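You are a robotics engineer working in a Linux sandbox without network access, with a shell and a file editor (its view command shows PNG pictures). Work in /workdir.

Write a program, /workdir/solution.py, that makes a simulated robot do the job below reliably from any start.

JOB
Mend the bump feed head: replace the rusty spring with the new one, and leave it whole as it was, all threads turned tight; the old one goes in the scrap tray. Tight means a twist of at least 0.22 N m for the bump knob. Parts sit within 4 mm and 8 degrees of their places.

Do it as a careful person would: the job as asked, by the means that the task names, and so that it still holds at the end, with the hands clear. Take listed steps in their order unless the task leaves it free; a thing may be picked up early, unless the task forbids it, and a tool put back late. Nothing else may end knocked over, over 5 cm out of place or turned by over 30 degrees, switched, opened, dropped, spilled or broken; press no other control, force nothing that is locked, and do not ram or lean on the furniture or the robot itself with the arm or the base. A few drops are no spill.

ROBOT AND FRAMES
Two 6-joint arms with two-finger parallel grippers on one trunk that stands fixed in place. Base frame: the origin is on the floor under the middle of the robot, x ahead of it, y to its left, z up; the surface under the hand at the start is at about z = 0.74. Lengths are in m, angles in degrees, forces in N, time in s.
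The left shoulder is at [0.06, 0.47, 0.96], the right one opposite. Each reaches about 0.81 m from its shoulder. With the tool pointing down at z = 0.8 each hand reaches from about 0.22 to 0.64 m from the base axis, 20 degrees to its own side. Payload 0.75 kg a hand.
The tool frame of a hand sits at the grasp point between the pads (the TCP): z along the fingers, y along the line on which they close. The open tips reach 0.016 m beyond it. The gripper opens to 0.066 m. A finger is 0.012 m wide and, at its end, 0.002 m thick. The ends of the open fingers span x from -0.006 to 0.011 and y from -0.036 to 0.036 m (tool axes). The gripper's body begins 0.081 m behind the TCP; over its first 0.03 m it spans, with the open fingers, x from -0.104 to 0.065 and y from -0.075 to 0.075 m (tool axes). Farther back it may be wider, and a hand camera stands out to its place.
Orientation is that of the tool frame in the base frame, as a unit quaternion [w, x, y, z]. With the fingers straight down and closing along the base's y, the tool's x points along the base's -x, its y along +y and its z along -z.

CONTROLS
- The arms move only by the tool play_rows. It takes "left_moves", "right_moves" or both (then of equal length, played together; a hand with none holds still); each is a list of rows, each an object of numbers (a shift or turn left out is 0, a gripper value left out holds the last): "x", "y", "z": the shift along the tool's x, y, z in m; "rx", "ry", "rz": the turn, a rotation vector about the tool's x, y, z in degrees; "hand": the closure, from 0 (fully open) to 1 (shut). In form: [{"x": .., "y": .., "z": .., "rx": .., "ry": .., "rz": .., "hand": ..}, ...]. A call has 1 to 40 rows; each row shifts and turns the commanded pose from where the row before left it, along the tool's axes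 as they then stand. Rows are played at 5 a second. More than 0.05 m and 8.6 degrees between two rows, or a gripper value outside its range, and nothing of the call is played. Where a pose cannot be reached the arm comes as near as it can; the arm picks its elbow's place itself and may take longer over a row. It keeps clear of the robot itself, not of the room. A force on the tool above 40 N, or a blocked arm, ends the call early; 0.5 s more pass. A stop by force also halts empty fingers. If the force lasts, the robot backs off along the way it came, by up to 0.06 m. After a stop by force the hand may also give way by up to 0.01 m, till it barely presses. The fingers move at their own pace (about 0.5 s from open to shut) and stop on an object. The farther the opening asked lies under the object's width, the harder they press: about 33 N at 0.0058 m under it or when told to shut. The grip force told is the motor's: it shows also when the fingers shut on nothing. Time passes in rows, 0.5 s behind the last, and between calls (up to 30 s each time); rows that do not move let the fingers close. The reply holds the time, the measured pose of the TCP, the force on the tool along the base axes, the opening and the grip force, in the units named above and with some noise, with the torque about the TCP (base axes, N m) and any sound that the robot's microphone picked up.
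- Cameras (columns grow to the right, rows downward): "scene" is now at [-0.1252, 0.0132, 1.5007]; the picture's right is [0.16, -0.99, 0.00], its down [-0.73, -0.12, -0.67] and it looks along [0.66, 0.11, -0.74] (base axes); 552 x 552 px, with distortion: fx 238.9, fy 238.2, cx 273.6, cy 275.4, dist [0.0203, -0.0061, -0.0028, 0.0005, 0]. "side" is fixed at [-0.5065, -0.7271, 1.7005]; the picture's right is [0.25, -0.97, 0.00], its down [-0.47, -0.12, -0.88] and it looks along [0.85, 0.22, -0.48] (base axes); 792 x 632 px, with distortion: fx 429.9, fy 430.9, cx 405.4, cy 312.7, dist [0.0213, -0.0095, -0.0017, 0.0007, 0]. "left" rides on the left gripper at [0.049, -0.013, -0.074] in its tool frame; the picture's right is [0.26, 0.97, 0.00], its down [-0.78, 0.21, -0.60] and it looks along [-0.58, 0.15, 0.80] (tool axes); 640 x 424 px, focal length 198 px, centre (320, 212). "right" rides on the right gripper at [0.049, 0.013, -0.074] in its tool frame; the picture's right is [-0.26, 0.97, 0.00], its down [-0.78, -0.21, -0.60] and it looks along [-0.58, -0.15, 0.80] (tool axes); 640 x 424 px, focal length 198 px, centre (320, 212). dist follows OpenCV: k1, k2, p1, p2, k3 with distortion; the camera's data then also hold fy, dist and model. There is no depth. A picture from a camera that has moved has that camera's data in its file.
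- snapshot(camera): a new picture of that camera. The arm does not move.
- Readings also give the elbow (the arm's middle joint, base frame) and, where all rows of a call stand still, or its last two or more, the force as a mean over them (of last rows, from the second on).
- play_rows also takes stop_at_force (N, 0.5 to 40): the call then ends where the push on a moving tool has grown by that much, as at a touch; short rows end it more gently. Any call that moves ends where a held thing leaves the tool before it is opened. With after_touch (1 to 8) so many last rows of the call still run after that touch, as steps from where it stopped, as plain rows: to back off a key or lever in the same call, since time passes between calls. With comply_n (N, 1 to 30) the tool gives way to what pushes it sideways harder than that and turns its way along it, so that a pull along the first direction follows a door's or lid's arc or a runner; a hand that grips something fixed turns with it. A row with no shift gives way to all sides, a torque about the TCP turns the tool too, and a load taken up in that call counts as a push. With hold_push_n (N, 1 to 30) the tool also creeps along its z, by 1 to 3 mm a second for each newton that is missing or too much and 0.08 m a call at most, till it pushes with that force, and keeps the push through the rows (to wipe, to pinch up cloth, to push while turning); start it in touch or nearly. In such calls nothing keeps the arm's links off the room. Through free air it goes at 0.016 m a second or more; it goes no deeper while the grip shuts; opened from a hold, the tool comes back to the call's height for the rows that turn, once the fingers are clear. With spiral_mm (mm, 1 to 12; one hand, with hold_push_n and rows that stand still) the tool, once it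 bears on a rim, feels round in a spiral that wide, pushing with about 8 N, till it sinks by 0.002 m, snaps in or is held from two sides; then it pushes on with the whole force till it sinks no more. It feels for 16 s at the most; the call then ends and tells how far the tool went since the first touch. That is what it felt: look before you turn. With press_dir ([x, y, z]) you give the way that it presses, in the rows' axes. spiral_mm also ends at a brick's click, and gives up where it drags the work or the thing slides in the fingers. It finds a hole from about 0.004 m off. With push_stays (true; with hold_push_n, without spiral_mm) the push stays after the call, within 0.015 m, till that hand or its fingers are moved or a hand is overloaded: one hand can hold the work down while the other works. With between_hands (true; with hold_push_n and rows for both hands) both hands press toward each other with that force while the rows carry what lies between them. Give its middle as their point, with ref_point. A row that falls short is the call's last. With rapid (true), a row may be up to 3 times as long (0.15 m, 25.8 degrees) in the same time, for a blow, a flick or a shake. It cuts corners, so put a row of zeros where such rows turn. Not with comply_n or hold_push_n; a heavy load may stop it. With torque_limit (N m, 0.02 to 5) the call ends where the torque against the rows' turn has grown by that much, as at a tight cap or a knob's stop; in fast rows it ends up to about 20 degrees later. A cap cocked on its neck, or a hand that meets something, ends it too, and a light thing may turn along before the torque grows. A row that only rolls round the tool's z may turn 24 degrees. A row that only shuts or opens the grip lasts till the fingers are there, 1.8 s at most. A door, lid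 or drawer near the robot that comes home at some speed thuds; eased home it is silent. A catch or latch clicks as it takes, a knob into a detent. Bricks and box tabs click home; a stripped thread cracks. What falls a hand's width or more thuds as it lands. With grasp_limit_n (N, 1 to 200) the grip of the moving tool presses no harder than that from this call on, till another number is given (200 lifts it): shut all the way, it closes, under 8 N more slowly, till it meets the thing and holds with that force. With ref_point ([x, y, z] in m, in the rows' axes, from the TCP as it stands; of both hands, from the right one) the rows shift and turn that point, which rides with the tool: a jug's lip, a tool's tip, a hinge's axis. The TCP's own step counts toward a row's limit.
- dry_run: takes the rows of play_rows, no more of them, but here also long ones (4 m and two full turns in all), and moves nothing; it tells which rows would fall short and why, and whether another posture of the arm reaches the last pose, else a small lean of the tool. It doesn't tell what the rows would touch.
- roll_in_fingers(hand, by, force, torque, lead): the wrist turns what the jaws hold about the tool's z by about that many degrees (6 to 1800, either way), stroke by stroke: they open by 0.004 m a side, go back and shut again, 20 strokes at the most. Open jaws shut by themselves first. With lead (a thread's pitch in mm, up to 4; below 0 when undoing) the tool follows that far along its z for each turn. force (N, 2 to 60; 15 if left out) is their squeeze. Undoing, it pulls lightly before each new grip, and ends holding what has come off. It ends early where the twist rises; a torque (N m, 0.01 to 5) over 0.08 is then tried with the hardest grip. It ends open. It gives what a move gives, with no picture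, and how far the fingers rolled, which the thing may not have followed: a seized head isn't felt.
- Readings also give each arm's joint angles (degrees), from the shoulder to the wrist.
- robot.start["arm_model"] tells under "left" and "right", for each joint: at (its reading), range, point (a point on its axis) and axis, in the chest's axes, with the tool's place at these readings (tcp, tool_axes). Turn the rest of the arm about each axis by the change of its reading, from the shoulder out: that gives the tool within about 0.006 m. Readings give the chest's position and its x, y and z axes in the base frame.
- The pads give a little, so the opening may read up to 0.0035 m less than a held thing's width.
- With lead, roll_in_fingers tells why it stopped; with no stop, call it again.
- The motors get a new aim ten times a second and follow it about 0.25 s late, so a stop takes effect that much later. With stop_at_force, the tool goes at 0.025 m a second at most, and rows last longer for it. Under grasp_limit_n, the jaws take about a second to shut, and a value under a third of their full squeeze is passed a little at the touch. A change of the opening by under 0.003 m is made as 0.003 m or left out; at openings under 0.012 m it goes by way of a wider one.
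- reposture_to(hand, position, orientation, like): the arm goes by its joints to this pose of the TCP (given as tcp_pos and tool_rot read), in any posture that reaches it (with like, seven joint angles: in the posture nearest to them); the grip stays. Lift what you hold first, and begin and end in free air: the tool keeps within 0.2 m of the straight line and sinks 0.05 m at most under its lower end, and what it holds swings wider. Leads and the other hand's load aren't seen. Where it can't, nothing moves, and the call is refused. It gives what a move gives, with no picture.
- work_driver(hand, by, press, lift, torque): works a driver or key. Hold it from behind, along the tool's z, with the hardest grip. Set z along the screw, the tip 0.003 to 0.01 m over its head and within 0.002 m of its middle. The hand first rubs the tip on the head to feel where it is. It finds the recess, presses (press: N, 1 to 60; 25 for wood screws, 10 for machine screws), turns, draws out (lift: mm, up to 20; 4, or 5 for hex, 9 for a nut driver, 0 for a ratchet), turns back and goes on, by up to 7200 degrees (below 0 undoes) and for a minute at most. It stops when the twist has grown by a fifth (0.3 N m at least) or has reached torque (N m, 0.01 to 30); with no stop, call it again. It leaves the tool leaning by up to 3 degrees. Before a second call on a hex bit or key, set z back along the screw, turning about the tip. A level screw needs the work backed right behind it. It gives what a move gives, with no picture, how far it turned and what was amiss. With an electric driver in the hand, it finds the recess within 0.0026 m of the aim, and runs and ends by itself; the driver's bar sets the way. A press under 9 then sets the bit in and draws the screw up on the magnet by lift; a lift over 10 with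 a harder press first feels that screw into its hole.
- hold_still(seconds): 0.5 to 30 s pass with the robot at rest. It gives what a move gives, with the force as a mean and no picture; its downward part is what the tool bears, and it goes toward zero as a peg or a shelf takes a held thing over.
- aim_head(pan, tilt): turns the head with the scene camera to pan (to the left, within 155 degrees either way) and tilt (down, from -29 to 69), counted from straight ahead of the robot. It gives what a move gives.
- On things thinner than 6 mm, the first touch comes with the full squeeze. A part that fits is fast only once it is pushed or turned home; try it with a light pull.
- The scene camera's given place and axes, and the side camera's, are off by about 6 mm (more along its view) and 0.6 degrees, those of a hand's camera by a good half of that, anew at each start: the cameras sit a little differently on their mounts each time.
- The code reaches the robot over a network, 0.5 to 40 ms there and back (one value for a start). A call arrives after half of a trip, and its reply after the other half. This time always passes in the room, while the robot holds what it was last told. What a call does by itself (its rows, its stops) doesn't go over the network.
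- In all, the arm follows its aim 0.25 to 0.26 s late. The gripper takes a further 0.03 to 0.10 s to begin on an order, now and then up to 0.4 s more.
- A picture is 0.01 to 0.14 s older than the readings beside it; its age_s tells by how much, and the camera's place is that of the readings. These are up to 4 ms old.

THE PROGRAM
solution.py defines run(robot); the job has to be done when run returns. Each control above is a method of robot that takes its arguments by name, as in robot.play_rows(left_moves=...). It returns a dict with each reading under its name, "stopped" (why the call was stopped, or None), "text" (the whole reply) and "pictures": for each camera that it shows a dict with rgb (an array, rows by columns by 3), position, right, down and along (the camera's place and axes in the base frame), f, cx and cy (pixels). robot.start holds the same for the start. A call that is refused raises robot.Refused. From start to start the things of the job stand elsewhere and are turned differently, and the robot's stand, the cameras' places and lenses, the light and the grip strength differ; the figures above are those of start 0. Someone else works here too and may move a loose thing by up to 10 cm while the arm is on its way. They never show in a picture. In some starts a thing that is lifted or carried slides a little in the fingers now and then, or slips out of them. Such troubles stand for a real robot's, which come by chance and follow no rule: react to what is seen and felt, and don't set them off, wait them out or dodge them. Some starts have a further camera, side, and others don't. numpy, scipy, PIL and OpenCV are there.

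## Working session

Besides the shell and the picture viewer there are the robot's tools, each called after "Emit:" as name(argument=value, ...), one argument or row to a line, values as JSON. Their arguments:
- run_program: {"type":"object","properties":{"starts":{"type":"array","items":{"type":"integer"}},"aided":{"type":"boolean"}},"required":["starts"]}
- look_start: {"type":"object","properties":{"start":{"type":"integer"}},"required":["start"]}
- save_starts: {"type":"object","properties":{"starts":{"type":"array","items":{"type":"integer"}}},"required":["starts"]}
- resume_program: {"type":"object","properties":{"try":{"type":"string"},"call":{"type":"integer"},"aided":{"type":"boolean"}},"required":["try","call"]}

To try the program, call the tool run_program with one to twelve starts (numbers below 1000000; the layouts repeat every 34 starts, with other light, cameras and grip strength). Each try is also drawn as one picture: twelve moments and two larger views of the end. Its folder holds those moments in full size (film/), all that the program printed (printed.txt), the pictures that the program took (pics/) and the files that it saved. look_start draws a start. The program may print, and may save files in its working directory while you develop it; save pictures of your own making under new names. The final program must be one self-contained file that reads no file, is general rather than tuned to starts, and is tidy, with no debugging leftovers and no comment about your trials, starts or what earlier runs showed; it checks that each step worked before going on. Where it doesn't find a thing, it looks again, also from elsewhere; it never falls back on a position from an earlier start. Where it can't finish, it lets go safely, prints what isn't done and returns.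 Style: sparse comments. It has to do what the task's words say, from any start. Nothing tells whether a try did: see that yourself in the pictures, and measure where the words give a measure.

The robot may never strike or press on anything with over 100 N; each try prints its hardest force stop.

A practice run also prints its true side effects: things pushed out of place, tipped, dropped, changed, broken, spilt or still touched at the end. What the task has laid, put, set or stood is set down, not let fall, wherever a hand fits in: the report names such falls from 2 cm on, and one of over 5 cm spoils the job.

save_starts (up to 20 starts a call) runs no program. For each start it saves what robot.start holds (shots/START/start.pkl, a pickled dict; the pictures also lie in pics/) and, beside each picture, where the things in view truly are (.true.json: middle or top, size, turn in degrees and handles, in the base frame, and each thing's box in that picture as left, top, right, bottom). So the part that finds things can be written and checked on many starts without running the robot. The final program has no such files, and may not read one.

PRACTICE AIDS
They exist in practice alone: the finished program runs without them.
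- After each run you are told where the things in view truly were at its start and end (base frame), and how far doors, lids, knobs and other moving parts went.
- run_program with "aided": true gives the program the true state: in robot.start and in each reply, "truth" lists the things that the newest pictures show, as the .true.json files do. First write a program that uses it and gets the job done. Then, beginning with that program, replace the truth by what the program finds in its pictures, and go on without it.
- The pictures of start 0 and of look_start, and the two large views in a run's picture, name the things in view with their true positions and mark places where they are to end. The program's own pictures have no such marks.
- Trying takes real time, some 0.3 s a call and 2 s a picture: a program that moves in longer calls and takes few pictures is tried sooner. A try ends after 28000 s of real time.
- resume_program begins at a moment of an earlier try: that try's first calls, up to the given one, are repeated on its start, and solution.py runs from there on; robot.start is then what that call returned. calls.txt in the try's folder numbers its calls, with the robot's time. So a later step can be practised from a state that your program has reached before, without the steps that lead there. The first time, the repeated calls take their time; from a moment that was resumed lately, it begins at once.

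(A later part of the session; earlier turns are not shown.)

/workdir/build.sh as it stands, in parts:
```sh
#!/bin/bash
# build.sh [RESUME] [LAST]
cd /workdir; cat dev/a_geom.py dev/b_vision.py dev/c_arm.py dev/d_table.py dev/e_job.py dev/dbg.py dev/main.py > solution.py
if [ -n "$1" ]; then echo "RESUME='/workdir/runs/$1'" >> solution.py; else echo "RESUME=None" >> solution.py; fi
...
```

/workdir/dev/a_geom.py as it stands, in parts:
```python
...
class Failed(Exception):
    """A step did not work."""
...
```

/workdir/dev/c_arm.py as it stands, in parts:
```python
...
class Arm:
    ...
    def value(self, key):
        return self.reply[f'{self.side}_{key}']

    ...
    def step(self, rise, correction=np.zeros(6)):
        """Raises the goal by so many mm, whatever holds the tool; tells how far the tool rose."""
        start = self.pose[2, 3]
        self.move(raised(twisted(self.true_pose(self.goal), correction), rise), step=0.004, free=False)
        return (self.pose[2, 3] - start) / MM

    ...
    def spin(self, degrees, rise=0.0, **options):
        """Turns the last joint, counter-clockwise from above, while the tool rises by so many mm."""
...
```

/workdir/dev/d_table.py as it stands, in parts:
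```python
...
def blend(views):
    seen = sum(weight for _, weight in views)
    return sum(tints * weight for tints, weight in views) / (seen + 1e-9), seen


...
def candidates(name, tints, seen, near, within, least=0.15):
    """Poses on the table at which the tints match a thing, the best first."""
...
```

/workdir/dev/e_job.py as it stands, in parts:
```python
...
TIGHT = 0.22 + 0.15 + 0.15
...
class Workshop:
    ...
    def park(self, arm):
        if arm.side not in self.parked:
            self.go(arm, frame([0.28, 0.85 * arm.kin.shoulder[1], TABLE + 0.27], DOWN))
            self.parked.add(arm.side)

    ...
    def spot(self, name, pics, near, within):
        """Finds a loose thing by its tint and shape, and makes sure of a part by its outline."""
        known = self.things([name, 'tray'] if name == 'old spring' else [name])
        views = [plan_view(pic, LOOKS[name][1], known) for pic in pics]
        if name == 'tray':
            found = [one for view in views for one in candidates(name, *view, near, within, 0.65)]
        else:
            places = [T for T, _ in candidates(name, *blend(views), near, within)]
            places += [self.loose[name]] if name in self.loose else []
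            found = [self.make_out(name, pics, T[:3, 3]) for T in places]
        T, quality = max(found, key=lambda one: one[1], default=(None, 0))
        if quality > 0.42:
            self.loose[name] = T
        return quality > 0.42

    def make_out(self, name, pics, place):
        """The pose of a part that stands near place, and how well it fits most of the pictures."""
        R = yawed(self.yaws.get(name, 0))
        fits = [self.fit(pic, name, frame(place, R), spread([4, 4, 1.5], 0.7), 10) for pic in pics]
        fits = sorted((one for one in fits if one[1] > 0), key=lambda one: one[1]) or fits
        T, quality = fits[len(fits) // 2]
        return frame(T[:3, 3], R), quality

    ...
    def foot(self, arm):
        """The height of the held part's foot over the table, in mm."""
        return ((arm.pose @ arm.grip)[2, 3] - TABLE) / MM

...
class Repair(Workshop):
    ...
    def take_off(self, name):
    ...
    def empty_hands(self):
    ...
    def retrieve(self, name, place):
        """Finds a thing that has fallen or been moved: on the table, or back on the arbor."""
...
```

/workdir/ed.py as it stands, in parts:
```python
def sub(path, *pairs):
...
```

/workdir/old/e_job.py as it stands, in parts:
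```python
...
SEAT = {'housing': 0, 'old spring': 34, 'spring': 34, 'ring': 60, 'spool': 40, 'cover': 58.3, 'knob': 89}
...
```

```bash
cd /workdir && sed -n 330,640p dev/e_job.py; cat dev/dbg.py dev/main.py
```

```text
                options.append((cost.flat[index] + 8 * (setting + taking), T))
                if max(setting, taking) < 3:
                    break
        cost, T = min(options, key=lambda option: option[0], default=(0, None))
        if T is None:
            raise Failed(f'there is no room for the {name}')
        return T


class Repair(Workshop):
    swing = 0

    def over_head(self, arm, height):
        """The tool's pose that has the held part upright on the head's axis, its foot at this height."""
        part = arm.pose @ arm.grip
        axis = np.cross(part[:3, 2], UP)
        upright = turn(axis / (norm(axis) + 1e-12) * tilt(part) * DEG)
        return frame(raised(self.head, height)[:3, 3], upright @ part[:3, :3]) @ inverse(arm.grip)

    def off_axis(self, arm):
        return difference(self.over_head(arm, self.foot(arm)), arm.pose)

    def head_stance(self, name):
        grip = nominal_grip(name, 0)
        yaw = bearing(self.head[:3, 3] - self.main.shoulder) + self.swing
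        return frame(self.seat(name)[:3, 3], yawed(yaw)) @ inverse(grip)

    def on_arbor(self, pic, name):
        """A part's pose on the head's axis, seated or caught higher up, or None."""
        T, quality = self.fit(pic, name, self.seat(name), spread([1.5, 1.5, 2.5], 3))
        if quality < 0.6:
            caught = max((self.fit(pic, name, raised(self.head, height), spread([2, 2, 4], 15), 4)
                          for height in np.arange(SEAT[name] + 6, STUD, 6)), key=lambda one: one[1])
            if caught[1] > quality + 0.15 or quality < 0.4:
                T, quality = caught
        return T if quality > 0.4 and norm(T[:2, 3] - self.head[:2, 3]) < 8 * MM else None

    def inspect(self, name):
        T = self.head_stance(name)
        self.travel(self.main, raised(T, max(35, (self.clear_height() - T[2, 3]) / MM)))
        return self.on_arbor(self.look(self.main), name)

    def draw(self, name):
        """Takes the topmost part out of the head."""
        arm, part, seat = self.main, self.inspect(name), self.seat(name)
        try:
            if part is None:
                raise Failed(f'the {name} is not to be seen in the head')
            if part[2, 3] - seat[2, 3] < 4 * MM:
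                part = seat
            T = frame(apply(part, UP * 5 * MM) - apply(seat, UP * 5 * MM)) @ self.head_stance(name)
            arm.set_gap(opening(name))
            arm.move(raised(T, 18), step=0.015)
            self.grasp(arm, name, part, T)
        except Failed:
            self.lose(name, seat[:3, 3])
            raise
        if name == 'knob':
            self.unscrew(arm)
        elif name == 'cover':
            self.latched = False
            if not self.pull(arm, 32):
                raise Failed('the cover does not come off')
        self.stack.remove(name)
        self.lift_out(arm)

    def take_off(self, name):
        if name in self.stack:
            self.draw(name)
            self.check_grip(self.main)
            if name == 'old spring':
                self.discard(self.main)
            else:
                self.put_aside(self.main, self.main)

    def lift_out(self, arm):
        """Draws the held part straight up till it is clear of the stud."""
        arm.goal, step, height = arm.q, 6, STUD + 10
        while self.foot(arm) < height:
            arm.step(min(step, height + 4 - self.foot(arm)), 0.5 * self.off_axis(arm) * (np.arange(6) < 2))
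            if arm.force[2] < -16:
                self.stack.append(arm.held)
                raise Failed(f'the {arm.held} is stuck')
            step *= 1.6

    def pull(self, arm, force):
        """Pulls on the held part till the reading shows this force; tells whether it came free."""
        risen = 0.0
        while risen < 3.5:
            if arm.force[2] < -force:
                return False
            risen += arm.step(np.clip(4 * arm.give, 1.5, 4))
        return True

    def regrip(self, arm, roll, height, force=200):
        """Opens, turns the hand back to this roll and takes the knob again, its foot at this height."""
        place, arm.held = raised(self.head, height + GRIP['knob'])[:3, 3], None
        arm.set_gap(OPEN)
        if norm(arm.pose[:2, 3] - place[:2]) > 5 * MM:
            arm.move(frame(place, pointing(heading(arm.pose))))
        arm.spin(roll - arm.roll)
        arm.settle(frame(place, pointing(heading(arm.pose))), 2)
        self.close_on(arm, 'knob', raised(self.head, height), force)

    def unscrew(self, arm):
        height = self.foot(arm)
        for _ in range(16):
            rise = PITCH * (STROKE - arm.roll) / 360
            arm.spin(STROKE - arm.roll, rise)
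            height = min(height + rise, THREAD)
            if height > THREAD - 4 and self.pull(arm, 9):
                return
            self.regrip(arm, -STROKE, height)
        raise Failed('the knob does not come off')

    def tray_stance(self, arm, grip):
        heights, tray = widened(self.heights('tray', 'old spring')), self.loose['tray']
        places = [apply(tray, np.array([x, y, 4]) * MM) for x in (0, -14, 14, -27, 27) for y in (0, -12, 12)]
        for place in sorted(places, key=lambda place: norm(place - tray[:3, 3])):
            if arm.stretch(place) < 0.6 + WRIST * np.sin(tilt(frame(R=DOWN) @ grip) * DEG):
                cost, T = self.stance(arm, 'old spring', place, grip, heights)
                if cost < 12:
                    return T
        return None

    def in_tray(self):
        offset = apply(inverse(self.loose['tray']), self.loose['old spring'][:3, 3])
        return all(abs(offset[:2]) < (TRAY[:2] - 10) * MM)

    def discard(self, arm):
        """Sets the old spring into the tray, or where the other arm can take it on."""
        for _ in range(4):
            T = self.tray_stance(arm, arm.grip)
            if T is None:
                break
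            self.travel(arm, frame([*T[:2, 3], self.clear_height(arm.grip)], T[:3, :3]))
            if self.see(arm, 'tray') < 10:
                T = self.tray_stance(arm, arm.grip)
                if T is not None and self.set_down(arm, T):
                    return
        self.put_aside(arm, self.nearest_arm(self.loose['tray'][:3, 3]))

    def scrap(self, name):
        def reaches_tray(arm, lean):
            return self.tray_stance(arm, nominal_grip(name, lean)) is not None

        for _ in range(5):
            place = self.loose['tray'][:3, 3]
            arm = self.nearest_arm(place)
            self.travel(arm, self.viewpoint(arm, place, 200))
            if self.in_tray():
                self.see(arm, name)
            self.see(arm, 'tray')
            if self.in_tray():
                return
            self.discard(self.take(name, reaches_tray)[0])
        raise Failed('the old spring is not in the tray')

    def fetch(self, name):
        """Gets a loose part into the main hand, by way of a nearer spot if need be."""
        for count in range(5):
            arm, lean = self.take(name, lambda arm, lean: arm is self.main or count % 2 == 0)
            if arm is self.main and lean == 0:
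                return
            self.put_aside(arm, self.main)
        raise Failed(f'the {name} cannot be brought to the head')

    def steer(self, arm, height, aside=np.zeros(6)):
        """Lowers the held part in short steps, edging it onto the head's axis; tells whether nothing stopped it."""
        entry = ENTRY[arm.held]
        while self.foot(arm) > height + 1.5:
            error = self.off_axis(arm) + aside
            gain = 0.7 * (norm(error[:2]) > 0.5 * MM and self.foot(arm) > entry)
            if self.bears(arm, np.clip(self.foot(arm) - max(height, entry + 4), 2.5, 5), TOUCH, gain * error):
                return False
        return True

    def wriggle(self, arm):
        """Twists a part that has caught on an edge; tells whether it slid on."""
        for degrees in (-22, 22):
            arm.spin(degrees)
        return arm.force[2] < TOUCH

    def thread_on(self, arm):
        """Lowers the held part over the stud to its place. Where it catches, it is tried a little to one side."""
        name, entry = arm.held, ENTRY[arm.held]
        rest = {'knob': THREAD, 'cover': SEAT['cover'] + 3}.get(name, SEAT[name])
        for peck in range(10):
            self.lift_out(arm)
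            self.check_grip(arm)
            arm.move(self.over_head(arm, STUD + 16))
            self.steer(arm, entry + 13)
            self.check_grip(arm)
            aside = np.r_[yawed(137 * peck)[:, 0] * 0.35 * MM * np.sqrt(peck), 0, 0, 0]
            if self.steer(arm, entry - 4.5, aside) or self.wriggle(arm):
                self.lower(arm, rest, 7 if name == 'knob' else 9)
            if self.foot(arm) < rest + (1.7 if name == 'knob' else 4.5):
                return
        raise Failed(f'the {name} does not go on')

    def put_on(self, name):
        arm = self.main
        if name in self.stack:
            self.draw(name)
        else:
            self.fetch(name)
        T = self.seat(name) @ inverse(arm.grip)
        if name in ('spring', 'knob') or arm.posture(T) is None or abs(arm.posture(T)[5]) > 140 * DEG:
            T = self.head_stance(name)
        self.travel(arm, raised(T, STUD + 18 - SEAT[name]))
        if name == 'knob':
            arm.spin(STROKE - arm.roll)
        self.thread_on(arm)
        if name == 'knob':
            self.screw_on(arm)
        else:
            if name == 'cover':
                self.press_home(arm)
            self.stack.append(name)
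        self.release(arm)
        if name == 'knob':
            arm.spin(-arm.roll)
        part = self.on_arbor(self.look(arm), name)
        if part is None or part[2, 3] - self.seat(name)[2, 3] > (3 if name in ('cover', 'knob') else 4.5) * MM:
            raise Failed(f'the {name} is not seated')
        self.latched = 'cover' in self.stack

    def press_home(self, arm):
        while arm.force[2] < 35 and self.foot(arm) > SEAT['cover'] - 8:
            arm.step(-3.5 * arm.give)
            if arm.heard('snap', 'click'):
                return
        arm.ease()
        if self.pull(arm, 8):
            raise Failed('the cover does not click home')

    def screw_on(self, arm):
        """Runs the knob down with a soft grip, which slips at its seat, and then turns it tight slowly."""
        height = THREAD
        for stroke in range(16):
            start = arm.roll
            free = arm.spin(-STROKE - start, PITCH * (-STROKE - start) / 360, torque_limit=0.12)
            height = max(height + PITCH * (arm.roll - start) / 360, SEAT['knob'])
            if stroke == 0:
                if self.pull(arm, 9):
                    raise Failed('the thread has not caught')
                self.stack.append('knob')
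            elif not free or height == SEAT['knob']:
                self.regrip(arm, 0, height)
                if self.tighten(arm):
                    return
            self.regrip(arm, STROKE, height, 10)
        raise Failed('the knob does not get tight')

    def tighten(self, arm):
        for _ in range(12):
            arm.spin(-1)
            if arm.value('ft_torque')[2] > TIGHT:
                return True
        return False

    def empty_hands(self):
        for arm in self.arms:
            if arm.dropped:
                self.lose(arm.dropped, (arm.pose @ arm.grip)[:3, 3])
            if arm.held and arm.held not in self.stack:
                if norm(self.off_axis(arm)[:2]) < 15 * MM:
                    self.lift_out(arm)
                self.check_grip(arm)
                self.put_aside(arm, self.main)
            elif arm.held or arm.dropped or arm.pose[2, 3] < self.clear_height():
                arm.dropped = None
                self.release(arm)

    def retrieve(self, name, place):
        """Finds a thing that has fallen or been moved: on the table, or back on the arbor."""
        if not self.search(name, place, 0.2, views=1):
            over_arbor = name != 'tray' and 'knob' not in self.stack and norm(place[:2] - self.head[:2, 3]) < 0.12
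            if over_arbor and self.inspect(name) is not None:
                self.stack.append(name)
            elif not self.search(name, place, 0.35):
                raise Failed(f'the {name} is not to be seen')
        del self.lost[name]

    def attempt(self, step, *args):
        """Does a step, putting things in order and starting it afresh after each mishap."""
        for count in range(8):
            self.swing = (0, 0, 25, -25)[count % 4]
            try:
                if count:
                    self.empty_hands()
                for name, place in list(self.lost.items()):
                    self.retrieve(name, place)
                return step(*args)
            except (Failed, self.robot.Refused) as trouble:
                last = trouble
        raise Failed(last)

    def steps(self):
        return [('finding the things', self.survey, ()),
                *((f'taking the {name} out', self.take_off, (name,)) for name in reversed(STACK)),
                ('scrapping the old spring', self.scrap, ('old spring',)),
                *((f'putting the {name} in', self.put_on, (name,)) for name in ['spring', *STACK[1:]]),
                ('checking the scrap tray', self.scrap, ('old spring',))]


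import pickle, os, time, functools, traceback
np.set_printoptions(precision=1, suppress=True, linewidth=220)
SC=np.r_[[1e3]*3,[57.3]*3]
G_={'calls':0,'truth':{},'n':0,'fits':[],'t':0,'job':None}
TN={'spring':'new spring','old spring':'rusty spring','ring':'thrust ring','spool':'wound spool','cover':'head cover','knob':'bump knob','tray':'scrap tray'}
LOG=[None]
def log(*a):
    if LOG[0] is None: LOG[0]=open('log.txt','w')
    print(f"{G_['calls']:4d} {G_['t']:5.0f}",*a,file=LOG[0],flush=True)
def say(*a): print(f"[{G_['calls']} {G_['t']:.0f}s]",*a); log('#',*a)
class Rob:
    def __init__(s,r): s.r=r; s.start=r.start; s.Refused=r.Refused; s.note(r.start)
    def note(s,rep):
        G_['t']=rep.get('t',G_['t'])
        for t in rep.get('truth',[]):
            if 'centre' in t and t['name']!='leaflet':
                old=G_['truth'].get(t['name']); G_['truth'][t['name']]=t
                if old is None or norm(np.subtract(old['centre'],t['centre']))>.0015 or abs(old['tilt']-t['tilt'])>2: log('      TRUTH',t['name'],t['centre'],'yaw',t['yaw'],'tilt',t['tilt'],t['foot_top_z'])
    def __getattr__(s,k):
        def f(**kw):
            rep=getattr(s.r,k)(**kw); G_['calls']+=1; s.note(rep); return rep
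        return f
def extra(r):
    return [l for l in r['text'].split('\n') if not any(k in l for k in ('_tcp_pos','_tool_rot','_contact_force','_ft_torque','_finger_','_joint angles','_elbow','chest ','head pan','joints allow','stops so far','stopped in row','_mean force')) and not l.startswith('t: ')] or ''
def rel(T):
    J=G_['job']; o=J.head[:3,3] if J is not None and J.head is not None else np.array([0,0,TABLE]); return (T[:3,3]-o)*1e3
def overlay(pic, fits, name, sc=2):
    im = (255*(pic.rgb[:,:,::-1]/255.)**.75).astype(np.uint8)
    im = cv2.resize(im, None, fx=sc, fy=sc, interpolation=cv2.INTER_CUBIC)
    cs,_ = cv2.findContours(cv2.resize(pic.hidden,None,fx=sc,fy=sc), cv2.RETR_LIST, cv2.CHAIN_APPROX_SIMPLE); cv2.drawContours(im, cs, -1, (255,0,255), 1)
    for f in fits:
        if not f.count: continue
        for u, h in zip(pic.project(f.points, twisted(f.start, f.x, f.about)), f.hits):
            cv2.circle(im, tuple((((u+.5)*sc-.5)*16).clip(-9e4,9e4).round().astype(int)), 14, (0,255,0) if h > .3 else (255,255,0), -1, cv2.LINE_AA, 4)
    cv2.imwrite(name, im)
def dump(name, *objs):
    class P(pickle.Pickler):
        def persistent_id(s, o):
            if isinstance(o,Rob): return 'robot'
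            if isinstance(o, type) and o.__name__ in globals() and globals()[o.__name__] is o and o.__module__==Arm.__module__: return 'cls:'+o.__name__
    with open(name, 'wb') as f: P(f, 2).dump(objs)
def restore(name, robot):
    class U(pickle.Unpickler):
        def persistent_load(s, k): return robot if k == 'robot' else globals()[k[4:]]
    return U(open(name, 'rb')).load()
def hook(cls,name):
    def deco(g):
        f=getattr(cls,name)
        setattr(cls,name,functools.wraps(f)(lambda *a,**k: g(f,*a,**k)))
    return deco
@hook(Arm,'play')
def _(f,A,rows,**o):
    try: return f(A,rows,**o)
    finally:
        who=[x.name for x in traceback.extract_stack(limit=14) if x.name not in ('_','<lambda>','drive','follow','play','ease','move')]
        log('  ',A.side[0],'.'.join(who[-2:]),len(rows),'p',rel(A.pose),'e',(difference(A.pose,A.true_pose(A.goal))*SC)[:3],'F',A.force.round().astype(int),'Tz',A.value('ft_torque')[2],'gap',round(A.gap*1e3,1),f'foot {((A.pose@A.grip)[2,3]-TABLE)*1e3:.1f}' if A.held else '',(A.reply['stopped'] or '')[:200],extra(A.reply))
        if A.reply['stopped'] and 'torque grew' not in A.reply['stopped'] or 'out of reach' in A.reply['text']: say('STOP',(A.reply['stopped'] or '')[:100],extra(A.reply))
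@hook(Fit,'__init__')
def _(f,F,*a,**k):
    f(F,*a,**k); G_['fits'].append(F)
def flush():
    fs=G_['fits']; G_['fits']=[]
    for pic in {id(f.pic):f.pic for f in fs if hasattr(f.pic,'no')}.values():
        mine=[f for f in fs if f.pic is pic]; overlay(pic,mine[:1]+sorted(mine[1:],key=lambda f:f.quality)[-1:],f'o{pic.no:03d}.jpg')
@hook(Arm,'picture')
def _(f,A,*a):
    flush(); pic=f(A,*a); pic.no=G_['calls']; return pic
@hook(Workshop,'register')
def _(f,J,A,pic):
    f(J,A,pic); F=G_['fits'][-1]; log(' LOOK',A.side[0],pic.located,round(F.quality,2),F.count,F.x*SC)
    if KEEP:
        np.savez_compressed(f'k{pic.no:03d}.npz',rgb=pic.rgb,f=pic.f,centre=pic.centre,pose=pic.pose,tool=pic.tool,hidden=pic.hidden,head=J.head,names=[n for n,_ in J.things()],poses=[T for _,T in J.things()])
@hook(Workshop,'fit')
def _(f,J,pic,name,T,*a):
    r=f(J,pic,name,T,*a); log(' FIT',name,round(r[1],2),G_['fits'][-1].count,'from',rel(T),'to',rel(r[0]),'tilt',round(tilt(r[0]),1)); return r
_cand=candidates
def candidates(name,*a,**k):
    r=_cand(name,*a,**k); log(' CAND',name,[(str(rel(T)[:2]),round(bearing(T[:3,0])),round(float(s),2)) for T,s in r]); return r
def chart_png(J,name):
    h=J.heights(); im=np.dstack([J.chart.seen*100,J.chart.taken*150,np.clip(h*2+60*(h>0),0,255)])[::-1,::-1]; cv2.imwrite(name,im.astype(np.uint8))
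KEEP=True
_fi=Failed.__init__
def _finit(s,*a): _fi(s,*a); say('MISHAP',*a)
Failed.__init__=_finit


def run(robot):
    robot=Rob(robot); t0=time.time(); first=0
    if RESUME:
        job,first,G_['calls']=restore(RESUME,robot)
    else: job=Repair(robot)
    G_['job']=job
    try:
        for k,(what,step,args) in list(enumerate(job.steps()))[first:LAST]:
            dump(f's{k}.pkl',job,k,G_['calls']); log('=====',k,what)
            job.attempt(step,*args)
            if k==0:
                say('head',job.head[:2,3]*1e3,job.main.side,{n:(str(rel(T)[:2]),round(bearing(T[:3,0]))) for n,T in job.loose.items()}); chart_png(job,'chart0.png')
        if LAST is None:
            for arm in job.arms: job.park(arm)
        else: dump(f's{LAST}.pkl',job,LAST,G_['calls'])
        say('DONE')
    except Exception as e:
        say('FAILED in',k,what,repr(e)); log(traceback.format_exc())
    flush()
    if job.head is not None: chart_png(job,'chart1.png')
    say('real',round(time.time()-t0),'cpu',round(time.process_time()))
```

```bash
cd /workdir && cat t13.py t14.py lib.py ed.py dig.py; ls runs | tail -50; du -sh runs; df -h . | tail -1
```

```text
from lib import *
import pickle,random
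random.seed(int(sys.argv[1])); out=[]; t0=time.time()
files=[f for f in glob.glob('runs/023_start*/k*.npz')+glob.glob('runs/021_start*/k*.npz')+glob.glob('runs/020_start*/k*.npz') if 18<int(f[-7:-4])<360]
random.shuffle(files)
for f in files:
    if time.time()-t0>280: break
    run,no=f.split('/')[1],int(f[-7:-4]); pic,H,th=load(run,no)
    for name in ('spring','ring','old spring','knob'):
        D=dict(th); true=D.get(name); others=[t for t in th if t[0]!=name and not(name=='old spring' and t[0]=='tray')]
        if true is not None and true[2,3]>.75: others=th; true=None
        for T,s in candidates(name,*plan_view(pic,LOOKS[name][1],others),pic.pose[:3,3],.6):
            mid=apply(T,UP*.01); dist=norm(mid-pic.pose[:3,3]); reach=min(20,int(np.ceil(.01*pic.f/dist)))
            F=Fit(pic,lambda:pic.edges([(name,T)],[t for t in others if t[0]!='tray']),mid,spread([4,4,1.5],.7),reach); P=F.moved(T)
            e=99 if true is None else norm(P[:2,3]-true[:2,3])*1e3
            out.append((name,run,no,float(s),F.quality*min(1,F.count/35),e,dist,P[:3,3]))
pickle.dump(out,open(f'v/tf{sys.argv[1]}.pkl','wb'))
import pickle,numpy as np,cv2
o=pickle.load(open('v/tf1.pkl','rb'))+pickle.load(open('v/tf2.pkl','rb')); ims=[]
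for n in ('spring','ring','old spring','knob'):
    im=np.full((500,500,3),255,np.uint8)
    for v in np.arange(0,1,.1): cv2.line(im,(int(v*500),0),(int(v*500),500),(220,)*3); cv2.line(im,(0,int(v*500)),(500,int(v*500)),(220,)*3)
    for name,run,no,s,q,e,d,p in o:
        if name==n and not 8<e<25: cv2.circle(im,(int(s*500),int(500-q*500)),2,((0,150,0) if d<.33 else (200,150,0)) if e<8 else (0,0,255) if d<.33 else (200,0,255),-1)
    cv2.putText(im,n+' x tint y quality',(5,15),0,.5,0); ims.append(im)
    print(n,[(r,no,round(s,2),round(q,2),round(d,2),(p*1e3).round().tolist()) for name,r,no,s,q,e,d,p in sorted(o,key=lambda x:-x[4]-.3*x[3]) if name==n and e>25][:7])
cv2.imwrite('v/m.png',np.vstack([np.hstack(ims[:2]),np.hstack(ims[2:])]))
import sys,glob,re,os,time,numpy as np,cv2
exec(''.join(open(f'/workdir/dev/{f}.py').read() for f in ('a_geom','b_vision','c_arm','d_table','e_job')))
np.set_printoptions(precision=1,suppress=True,linewidth=200)
def load(run,no):
    k=np.load(f'/workdir/runs/{run}/k{no:03d}.npz'); pic=Picture.__new__(Picture)
    pic.rgb,pic.f,pic.centre,pic.pose,pic.tool,pic.hidden=k['rgb'],float(k['f']),k['centre'],k['pose'],k['tool'],k['hidden']
    pic.log=np.log(cv2.GaussianBlur(pic.rgb.astype(np.float32),(0,0),0.6)+25)
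    return pic,k['head'],list(zip(map(str,k['names']),k['poses']))
def vec(s): return np.array([float(x) for x in s.split()])
def fits(pattern):
    for d in sorted(glob.glob(f'/workdir/runs/{pattern}')):
        for l in open(d+'/log.txt'):
            m=re.search(r'^ *(\d+) .*FIT (.+?) ([\d.]+) (\d+) from \[(.*?)\] to \[(.*?)\] tilt ([\d.]+)',l)
            if m: yield os.path.basename(d),int(m[1]),m[2],float(m[3]),vec(m[5]),vec(m[6])
def draw(pic,parts,centre=None,half=45,sc=4,others=()):
    im=cv2.resize((255*(pic.rgb[:,:,::-1]/255.)**.8).astype(np.uint8),None,fx=sc,fy=sc,interpolation=cv2.INTER_CUBIC)
    for (name,T),col in zip(parts,[(0,255,0),(255,0,255),(255,255,0)]):
        P,_=pic.edges([(name,T)],others)
        for u in pic.project(P): cv2.circle(im,tuple((((u+.5)*sc-.5)*16).round().astype(int)),18,col,-1,cv2.LINE_AA,4)
    c=(pic.project(apply(parts[0][1],UP*.012))*sc).astype(int); h=half*sc
    return cv2.copyMakeBorder(im,h,h,h,h,0)[c[1]:c[1]+2*h,c[0]:c[0]+2*h]
def sheet(ims,nc,out):
    ims=list(ims)
    while len(ims)%nc: ims.append(0*ims[0])
    cv2.imwrite(out,np.vstack([np.hstack(ims[i:i+nc]) for i in range(0,len(ims),nc)]))
def sub(path, *pairs):
    s=open(path).read()
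    for p in pairs:
        if len(p)==3:
            a=s[s.index(p[0]):]; a=a[:a.index(p[1])]; assert s.count(p[0])==1,(path,p[0]); b=p[2]
        else: a,b=p
        assert s.count(a)==1,(path,s.count(a),a)
        s=s.replace(a,b)
    open(path,'w').write(s)
import sys,re,glob,numpy as np
def vec(s): return np.array([float(x) for x in s.split()])
for d in sorted(glob.glob(f'runs/{sys.argv[1]}_start*'),key=lambda d:int(d.split('start')[1])):
    if len(sys.argv)>2 and d.split('start')[1] not in sys.argv[2:]: continue
    out=[]; step=''; fmax=0; last={}; held=None; tz=[]; low=[]; prev=''; gaps=[]
    for l in open(d+'/log.txt'):
        n=l.split()[0] if l.strip() else ''
        if '=====' in l: step=l.split('===== ')[1].split()[0]
        m=re.search(r'FIT (.+?) ([\d.]+) (\d+) from \[(.*?)\] to \[(.*?)\] tilt ([\d.]+)',l)
        if m:
            q=float(m[2]); sh=np.linalg.norm(vec(m[4])-vec(m[5])); t=float(m[6])
            if (q<.5 or sh>4.5 or t>4) and 'FIT' not in prev: out.append(f'{n}:s{step} fit {m[1]} q{q} d{sh:.0f} t{t:.0f}')
        m=re.search(r' [lr] (\S+) \d+ p \[(.*?)\] e \[(.*?)\] F \[(.*?)\] Tz (\S+) gap (\S+)( foot (\S+))?',l)
        if m:
            F=vec(m[4]); 
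            if abs(F[2])>19 and 'press_home' not in m[1] and 'pull' not in m[1]: out.append(f'{n}:{m[1]} Fz{F[2]:.0f}')
            if 'snap' in l: out.append(f'snap@{F[2]:.0f}')
            if 'heard' in l and 'snap' not in l and 'pop' not in l: out.append(f"{n}:{l[l.index('heard'):].strip()[:30]}")
            if 'tighten' in m[1]: tz.append(m[5])
            if 'lift_out' in m[1] and int(step)>5 and 'lift_out' not in prev: out.append(f'{n}:s{step} retry')
            if 'take.grasp' in m[1] and F[2]>7 or 'take_off.grasp' in m[1] and F[2]>7: out.append(f'{n}:grasp touch {F[2]:.0f}')
            held=m[8] is not None; pm=m[1]
        m=re.search(r'TRUTH (.+?) \[(.*?)\] yaw (\S+) tilt (\S+) \[(.*?)\]',l)
        if m:
            c=np.array(eval('['+m[2]+']')); z=eval('['+m[5]+']')[0]
            if m[1] in last and abs(z-.74)<.002 and abs(last[m[1]][1]-.74)<.002 and np.linalg.norm(c-last[m[1]][0])>.008: out.append(f'{n}:MOVED {m[1]} {np.linalg.norm(c-last[m[1]][0])*1e3:.0f}')
            if float(m[4])>7 and (m[1] not in last or last[m[1]][2]<=7): out.append(f'{n}:TILT {m[1]} {m[4]} z{(z-.74)*1e3:.0f}')
            last[m[1]]=(c,z,float(m[4]))
        if ' # ' in l and not re.search('# (head|real|DONE)',l): out.append(n+':'+l.split(' # ')[1].strip()[:70])
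        if 'TRUTH' not in l: prev=l
    print(d.split('start')[1],'|','; '.join(out),'| Tz',*tz[-4:])
017_start33
017_start8
018_start0
018_start3
018_start9
019_start1
019_start12
019_start2
019_start20
019_start25
019_start3
019_start33
019_start8
020_start20
020_start34
020_start35
020_start36
020_start37
020_start38
020_start39
020_start40
020_start41
020_start42
020_start43
020_start44
021_start43
021_start45
021_start46
021_start47
021_start48
021_start49
021_start50
021_start51
021_start52
021_start53
021_start55
021_start56
022_start0
023_start45
023_start46
023_start51
023_start55
023_start57
023_start58
023_start59
023_start60
023_start61
023_start62
023_start63
023_start64
13G	runs
/dev/vda        252G   21G   61G  26% /
```

```bash
cd /workdir && sed -i "s#/k\*.npz#/k???.npz#g" t13.py && (OMP_NUM_THREADS=1 python3 t13.py 1 & OMP_NUM_THREADS=1 python3 t13.py 2; wait) && python3 t14.py
```

```text
spring [('020_start34', 157, 0.52, np.float32(0.71), np.float64(0.14), [256.0, 93.0, 741.0]), ('020_start20', 20, 0.85, np.float32(0.61), np.float64(0.36), [467.0, 78.0, 740.0]), ('020_start36', 20, 0.47, np.float32(0.5), np.float64(0.42), [327.0, -94.0, 739.0]), ('021_start48', 76, 0.69, np.float32(0.4), np.float64(0.27), [589.0, 79.0, 742.0]), ('021_start48', 20, 0.71, np.float32(0.38), np.float64(0.27), [590.0, 78.0, 742.0]), ('021_start45', 133, 0.42, np.float32(0.46), np.float64(0.32), [559.0, 84.0, 743.0]), ('023_start62', 127, 0.5, np.float32(0.43), np.float64(0.37), [666.0, -36.0, 742.0])]
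ring [('020_start20', 20, 0.75, np.float32(0.43), np.float64(0.37), [469.0, 84.0, 740.0]), ('021_start52', 217, 0.62, np.float32(0.46), np.float64(0.28), [584.0, 292.0, 740.0]), ('021_start52', 217, 0.62, np.float32(0.46), np.float64(0.28), [584.0, 292.0, 740.0]), ('021_start50', 165, 0.54, np.float32(0.48), np.float64(0.31), [525.0, 214.0, 742.0]), ('021_start52', 146, 0.73, np.float32(0.41), np.float64(0.29), [584.0, 292.0, 740.0]), ('021_start52', 117, 0.4, np.float32(0.5), np.float64(0.28), [585.0, 293.0, 740.0]), ('021_start52', 136, 0.4, np.float32(0.5), np.float64(0.27), [590.0, 294.0, 741.0])]
old spring [('020_start36', 20, 0.61, np.float32(0.65), np.float64(0.51), [735.0, 8.0, 739.0]), ('020_start43', 348, 0.49, np.float32(0.63), np.float64(0.51), [708.0, -5.0, 740.0]), ('020_start36', 184, 0.66, np.float32(0.58), np.float64(0.37), [689.0, -68.0, 742.0]), ('020_start36', 149, 0.66, np.float32(0.55), np.float64(0.38), [690.0, -70.0, 742.0]), ('021_start52', 106, 0.69, np.float32(0.52), np.float64(0.36), [619.0, 32.0, 741.0]), ('021_start48', 248, 0.53, np.float32(0.55), np.float64(0.54), [760.0, 76.0, 740.0]), ('020_start36', 20, 0.51, np.float32(0.55), np.float64(0.5), [682.0, -67.0, 741.0])]
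knob [('021_start47', 95, 0.25, np.float32(0.55), np.float64(0.26), [511.0, 142.0, 741.0]), ('021_start48', 250, 0.63, np.float32(0.42), np.float64(0.27), [606.0, 205.0, 741.0]), ('020_start39', 93, 0.39, np.float32(0.47), np.float64(0.27), [553.0, 417.0, 741.0]), ('021_start52', 106, 0.69, np.float32(0.37), np.float64(0.3), [588.0, 285.0, 740.0]), ('021_start47', 145, 0.32, np.float32(0.49), np.float64(0.27), [507.0, 205.0, 741.0]), ('023_start63', 115, 0.57, np.float32(0.4), np.float64(0.28), [502.0, 256.0, 740.0]), ('020_start20', 262, 0.53, np.float32(0.42), np.float64(0.3), [622.0, -27.0, 739.0])]
```

View /workdir/v/m.png

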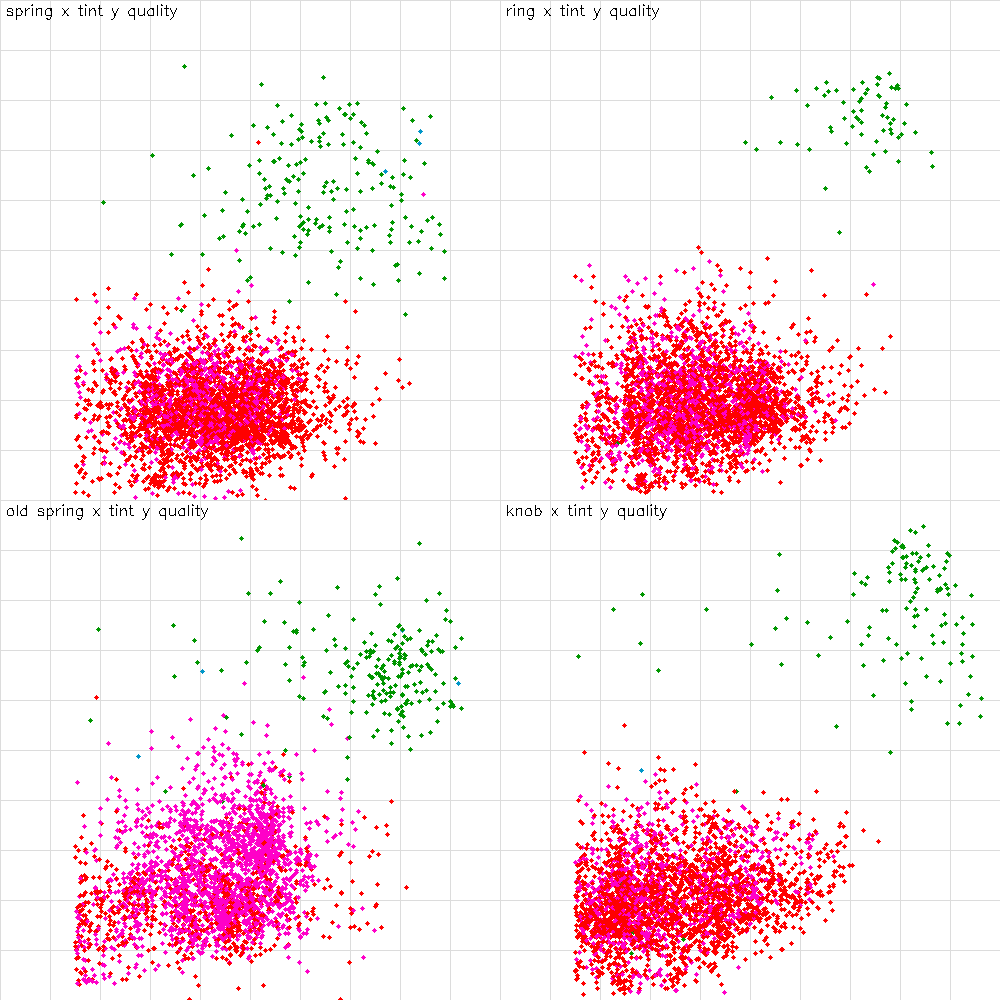

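```bash
cd /workdir && cat t10.py; python3 t10.py '02[013]_start*' | head -30
```

```text
import re,glob,sys,numpy as np,collections
TN={'spring':'new spring','old spring':'rusty spring','ring':'thrust ring','spool':'wound spool','cover':'head cover','knob':'bump knob'}
def vec(s): return np.array([float(x) for x in s.replace(',',' ').split()])
T=collections.defaultdict(list); F=collections.defaultdict(list); C=collections.defaultdict(list); L=[]
for d in sorted(sum((glob.glob(f'runs/{r}_start*') for r in sys.argv[1:]),[])):
    truth={}; head=None; best={}; step=0; cand=None
    for l in open(d+'/log.txt'):
        m=re.search(r'TRUTH (.+?) \[(.*?)\]',l)
        if m:
            truth[m[1]]=vec(m[2])
            if m[1]=='head cover' and head is None: head=vec(m[2])[:2]
        m=re.search(r'===== (\d+)',l)
        if m: step=int(m[1]); cand=None
        m=re.search(r'^ *(\d+) .*LOOK . (\w+) (\S+) (\d+)',l)
        if m:
            cand=None
            if int(m[4])>150: L.append((float(m[3]),d[5:],int(m[1])))
        m=re.search(r'^ *(\d+) .*CAND (.+?) \[',l)
        if m and m[2] in TN and TN[m[2]] in truth:
            cand=m[2]; tr=(truth[TN[cand]][:2]-head)*1e3
            s=[float(b) for a,b in re.findall(r"\('\[(.*?)\]', \d+, ([\d.]+)\)",l) if np.linalg.norm(vec(a)-tr)<14]
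            C[cand].append((max(s,default=0),d[5:],int(m[1])))
        m=re.search(r'^ *(\d+) .*FIT (.+?) ([\d.]+) (\d+) from \[(.*?)\] to \[(.*?)\]',l)
        if m and m[2]==cand and step>0:
            e=np.linalg.norm(vec(m[6])[:2]-(truth[TN[cand]][:2]-head)*1e3); k=(cand,int(m[1]))
            if e<14: best[k]=max(best.get(k,0),float(m[3]))
            elif e>25: F[cand].append((float(m[3]),d[5:],int(m[1])))
    for (n,no),q in best.items(): T[n].append((q,d[5:],no))
for n in TN:
    print(n,len(T[n]),'true',sorted(T[n])[:4],'\n   false',len(F[n]),sorted(F[n])[::-1][:4],'\n   cand',sorted(C[n])[:4])
print('locate',len(L),sorted(L)[:14])
spring 0 true [] 
   false 0 [] 
   cand []
old spring 0 true [] 
   false 0 [] 
   cand []
ring 0 true [] 
   false 0 [] 
   cand []
spool 0 true [] 
   false 0 [] 
   cand []
cover 0 true [] 
   false 0 [] 
   cand []
knob 0 true [] 
   false 0 [] 
   cand []
locate 0 []
```

```bash
cd /workdir && python3 t10.py 020 021 023 | cut -c1-260
```

```text
spring 207 true [(0.44, '021_start55', 158), (0.46, '021_start55', 161), (0.47, '023_start57', 178), (0.49, '023_start57', 181)] 
   false 184 [(0.73, '021_start48', 159), (0.71, '021_start48', 159), (0.64, '021_start48', 162), (0.57, '021_start48', 162)] 
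   cand [(0, '020_start36', 18), (0, '020_start37', 156), (0, '021_start48', 18), (0, '021_start48', 159)]
old spring 508 true [(0.51, '021_start46', 896), (0.52, '021_start46', 753), (0.55, '021_start46', 704), (0.55, '023_start46', 153)] 
   false 138 [(0.38, '023_start57', 174), (0.34, '023_start64', 373), (0.34, '021_start45', 889), (0.33, '023_start62', 177)] 
   cand [(0, '020_start34', 367), (0, '020_start35', 154), (0, '020_start35', 342), (0, '020_start35', 345)]
ring 101 true [(0.66, '020_start35', 192), (0.66, '023_start51', 235), (0.66, '023_start58', 217), (0.67, '020_start35', 189)] 
   false 71 [(0.31, '023_start45', 213), (0.31, '023_start45', 132), (0.3, '021_start56', 195), (0.29, '023_start45', 213)] 
   cand [(0, '020_start36', 209), (0, '020_start40', 133), (0, '020_start40', 189), (0, '020_start40', 192)]
spool 111 true [(0.59, '020_start34', 118), (0.6, '023_start58', 244), (0.62, '020_start34', 222), (0.62, '020_start43', 116)] 
   false 261 [(0.17, '023_start62', 246), (0.17, '023_start45', 114), (0.17, '021_start48', 248), (0.16, '023_start62', 243)] 
   cand [(0, '023_start60', 111), (0.76, '023_start59', 229), (0.78, '023_start59', 119), (0.79, '023_start63', 241)]
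cover 103 true [(0.64, '023_start58', 98), (0.67, '020_start40', 251), (0.67, '023_start57', 320), (0.67, '023_start58', 274)] 
   false 131 [(0.17, '023_start62', 275), (0.16, '023_start62', 278), (0.16, '021_start45', 250), (0.15, '023_start46', 297)] 
   cand [(0, '020_start20', 0), (0, '020_start20', 0), (0, '020_start20', 3), (0, '020_start34', 0)]
knob 106 true [(0.74, '023_start59', 300), (0.75, '021_start45', 283), (0.76, '020_start38', 291), (0.76, '020_start38', 294)] 
   false 9 [(0.24, '020_start43', 348), (0.21, '020_start43', 348), (0.18, '020_start43', 395), (0.18, '020_start43', 380)] 
   cand [(0, '020_start39', 341), (0, '020_start39', 356), (0, '020_start39', 371), (0, '020_start39', 384)]
locate 1552 [(0.47, '020_start43', 397), (0.47, '020_start43', 427), (0.48, '020_start43', 412), (0.49, '020_start43', 350), (0.49, '020_start43', 367), (0.49, '020_start43', 442), (0.5, '020_start43', 382), (0.52, '020_start36', 160), (0.53, '020_start34', 11
```

```bash
cd /workdir && python3 - <<'E'
from ed import sub
sub('dev/e_job.py',
("""            places = [T for T, _ in candidates(name, *blend(views), near, within)]
            places += [self.loose[name]] if name in self.loose else []
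            found = [self.make_out(name, pics, T[:3, 3]) for T in places]
""","""            found = [self.make_out(name, pics, T[:3, 3]) for T, _ in candidates(name, *blend(views), near, within)]
            if name in self.loose:
                T, quality = self.make_out(name, pics, self.loose[name][:3, 3])
                found.append((T, quality + 0.07 * (quality < 0.42)))
"""),
("""        while arm.force[2] < 35 and self.foot(arm) > SEAT['cover'] - 8:
            arm.step(-3.5 * arm.give)
""","""        while arm.force[2] < 36 and self.foot(arm) > SEAT['cover'] - 8:
            arm.step(-3 * arm.give)
"""),
("""        for _ in range(12):
            arm.spin(-1)
            if arm.value('ft_torque')[2] > TIGHT:
                return True
""","""        twist = 0.0
        for _ in range(16):
            arm.spin(-np.clip(2.5 * (TIGHT - twist), 0.5, 1))
            twist = arm.value('ft_torque')[2]
            if twist > TIGHT:
                return True
"""))
E
grep -h "tighten" runs/023_start*/log.txt | awk '{for(i=1;i<=NF;i++) if($i=="Tz") printf "%s ", $(i+1)} END{print ""}' | fold -w 200; python3 dig.py 023
```

```text
0.19 0.67 0.19 0.63 0.42 0.39 0.42 0.52 0.56 0.15 0.56 0.22 0.64 -0.02 0.5 0.55 0.39 0.56 0.17 0.53 0.27 0.64 0.07 0.47 0.93 0.26 0.27 0.53 0.12 0.63 
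45 | 18:s0 fit spring q0.0 d0 t0; 213:MOVED wound spool 65; snap@25 | Tz 0.19 0.67
46 | 119:TILT thrust ring 27 z71; 119:s4 fit ring q0.25 d1 t1; 127:s4 fit ring q0.51 d1 t12; 229:s7 fit spring q0.85 d2 t5; snap@24 | Tz 0.19 0.63
51 | 18:s0 fit spring q0.44 d2 t0; 303:s10 fit cover q0.42 d1 t0; 310:s10 fit cover q0.44 d1 t1; snap@18 | Tz 0.39 0.42 0.52 0.56
55 | 18:s0 fit spring q0.66 d6 t0; 64:s1 fit knob q0.37 d1 t1; 120:TILT thrust ring 28 z72; 120:s4 fit ring q0.27 d1 t3; 128:s4 fit ring q0.4 d1 t10; 297:s10 fit cover q0.37 d1 t0; 304:s10 fit cover q0.43 d1 t0; snap@31 | Tz 0.15 0.56
57 | 85:s2 fit cover q0.21 d1 t1; 114:s4 fit ring q0.85 d5 t2; 178:s7 fit spring q0.47 d1 t0; 181:s7 fit spring q0.49 d1 t0; 228:TILT thrust ring 12 z79; 229:s8 retry; 237:s8 retry; 245:s8 retry; 250:s8 fit ring q0.36 d2 t0; 263:s8 retry; 270:TILT thrust ring 8 z89; 270:s8 retry; 275:TILT thrust ring 10 z81; 324:s10 fit cover q0.4 d1 t0; 331:s10 fit cover q0.42 d0 t0; snap@14 | Tz 0.22 0.64
58 | 18:s0 fit spring q0.47 d2 t0; 120:s4 fit ring q0.83 d5 t2; 129:s4 fit ring q0.39 d1 t2; 281:s10 fit cover q0.4 d2 t0; 288:s10 fit cover q0.47 d1 t0; snap@26 | Tz -0.02 0.5 0.55
59 | 18:s0 fit spring q0.0 d0 t0; 267:s10 fit cover q0.39 d6 t1; 274:s10 fit cover q0.45 d1 t1; snap@27 | Tz 0.39 0.56
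60 | 18:s0 fit spring q0.45 d6 t0; 107:MISHAP the spool has slipped out of the fingers; 107:STOP stopped in row 5 (left hand): the held thing left the tool; the c; 136:TILT thrust ring 25 z73; 136:s4 fit ring q0.33 d1 t3; 144:s4 fit ring q0.47 d1 t13; 284:s10 fit cover q0.4 d1 t0; 291:s10 fit cover q0.45 d1 t1; snap@30 | Tz 0.17 0.53
61 | 18:s0 fit spring q0.49 d2 t0; 210:s7 fit spring q0.53 d3 t5; snap@26 | Tz 0.27 0.64
62 | 157:MOVED rusty spring 44; 158:MOVED rusty spring 16; 158:s6 fit old spring q0.81 d5 t0; 282:s10 fit cover q0.43 d1 t0; 289:s10 fit cover q0.45 d1 t0; snap@27 | Tz 0.07 0.47 0.93
63 | 18:s0 fit spring q0.48 d2 t0; 68:bears.step Fz20; 110:bears.step Fz20; 115:TILT thrust ring 25 z73; 115:s4 fit ring q0.32 d1 t0; 123:s4 fit ring q0.48 d1 t14; snap@19 | Tz 0.26 0.27 0.53
64 | 18:s0 fit spring q0.26 d1 t0; 62:s1 fit knob q0.47 d1 t0; 283:s10 fit cover q0.38 d2 t0; 290:s10 fit cover q0.44 d1 t0; snap@21 | Tz 0.12 0.63
```

```bash
cd /workdir && python3 - <<'E'
from ed import sub
sub('dev/e_job.py',
("""        for _ in range(5):
            place = self.loose['tray'][:3, 3]
""","""        self.take_off(name)
        for _ in range(5):
            place = self.loose['tray'][:3, 3]
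"""),
("    def attempt(self, step, *args):","    def steps(self):","""    def withdraw(self):
        if any(arm.held for arm in self.arms):
            self.empty_hands()
        for arm in self.arms:
            self.park(arm)

    def attempt(self, step, *names):
        \"\"\"Does a step, putting things in order and starting it afresh after each mishap.\"\"\"
        for count in range(8):
            self.swing = (0, 0, 25, -25)[count % 4]
            try:
                if count or any(arm.held for arm in self.arms):
                    self.empty_hands()
                for name in [*names, *['tray'] * ('old spring' in names)]:
                    if name in self.lost:
                        self.retrieve(name, self.lost[name])
                return step(*names)
            except (Failed, self.robot.Refused) as trouble:
                last = trouble
        raise Failed(last)

"""),
("""        if any(arm.held for arm in self.arms):
            self.empty_hands()
        for arm in self.arms:
            self.park(arm)
""","""        for arm in self.arms:
            self.park(arm)
"""))
open('dev/f_run.py','w').write('''

def run(robot):
    job = Repair(robot)
    steps = job.steps()
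    while steps:
        what, step, names = steps[0]
        try:
            job.attempt(step, *names)
        except Failed as trouble:
            print(f'Trouble in {what}: {trouble}.')
            # The head can be rebuilt all the same, and the last step tries the scrapping again.
            if step != job.scrap or len(steps) == 1:
                break
        del steps[0]
    try:
        job.attempt(job.withdraw)
    except Failed as trouble:
        print(f'The hands are not clear: {trouble}.')
    print(f'Not done: {", ".join(what for what, _, _ in steps)}.' if steps else 'The head is mended.')
''')
open('final.sh','w').write('''#!/bin/bash
cd /workdir; cat dev/a_geom.py dev/b_vision.py dev/c_arm.py dev/d_table.py dev/e_job.py dev/f_run.py > solution.py; python3 -m py_compile solution.py
''')
sub('dev/main.py',("            for arm in job.arms: job.park(arm)\n","            job.attempt(job.withdraw)\n"))
E
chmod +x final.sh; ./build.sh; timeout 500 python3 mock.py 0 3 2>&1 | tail
```

```text
--- 0 []
[18 20s] head [408.1  66.6] left {'tray': ('[  25.9 -250.6]', 90), 'spring': ('[-112.   -38.5]', 0)}
[402 495s] DONE
[402 495s] real 50 cpu 61
    {'old spring': (3, 0, 4), 'ring': (0, 0, 60), 'spool': (0, 0, 40), 'cover': (0, 0, 58), 'knob': (1, 0, 89), 'spring': (0, 0, 34)} 0.0010837398412459598 True
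--- 3 []
[18 21s] head [366.6  67.7] left {'tray': ('[  29.4 -251.7]', 90), 'spring': ('[ 81.7 -84.3]', 0)}
[421 521s] DONE
[421 521s] real 42 cpu 118
    {'old spring': (2, 1, 4), 'ring': (-1, 0, 60), 'spool': (0, 0, 40), 'cover': (0, 0, 58), 'knob': (1, -1, 89), 'spring': (0, 0, 34)} 0.0010835304930208365 True
```

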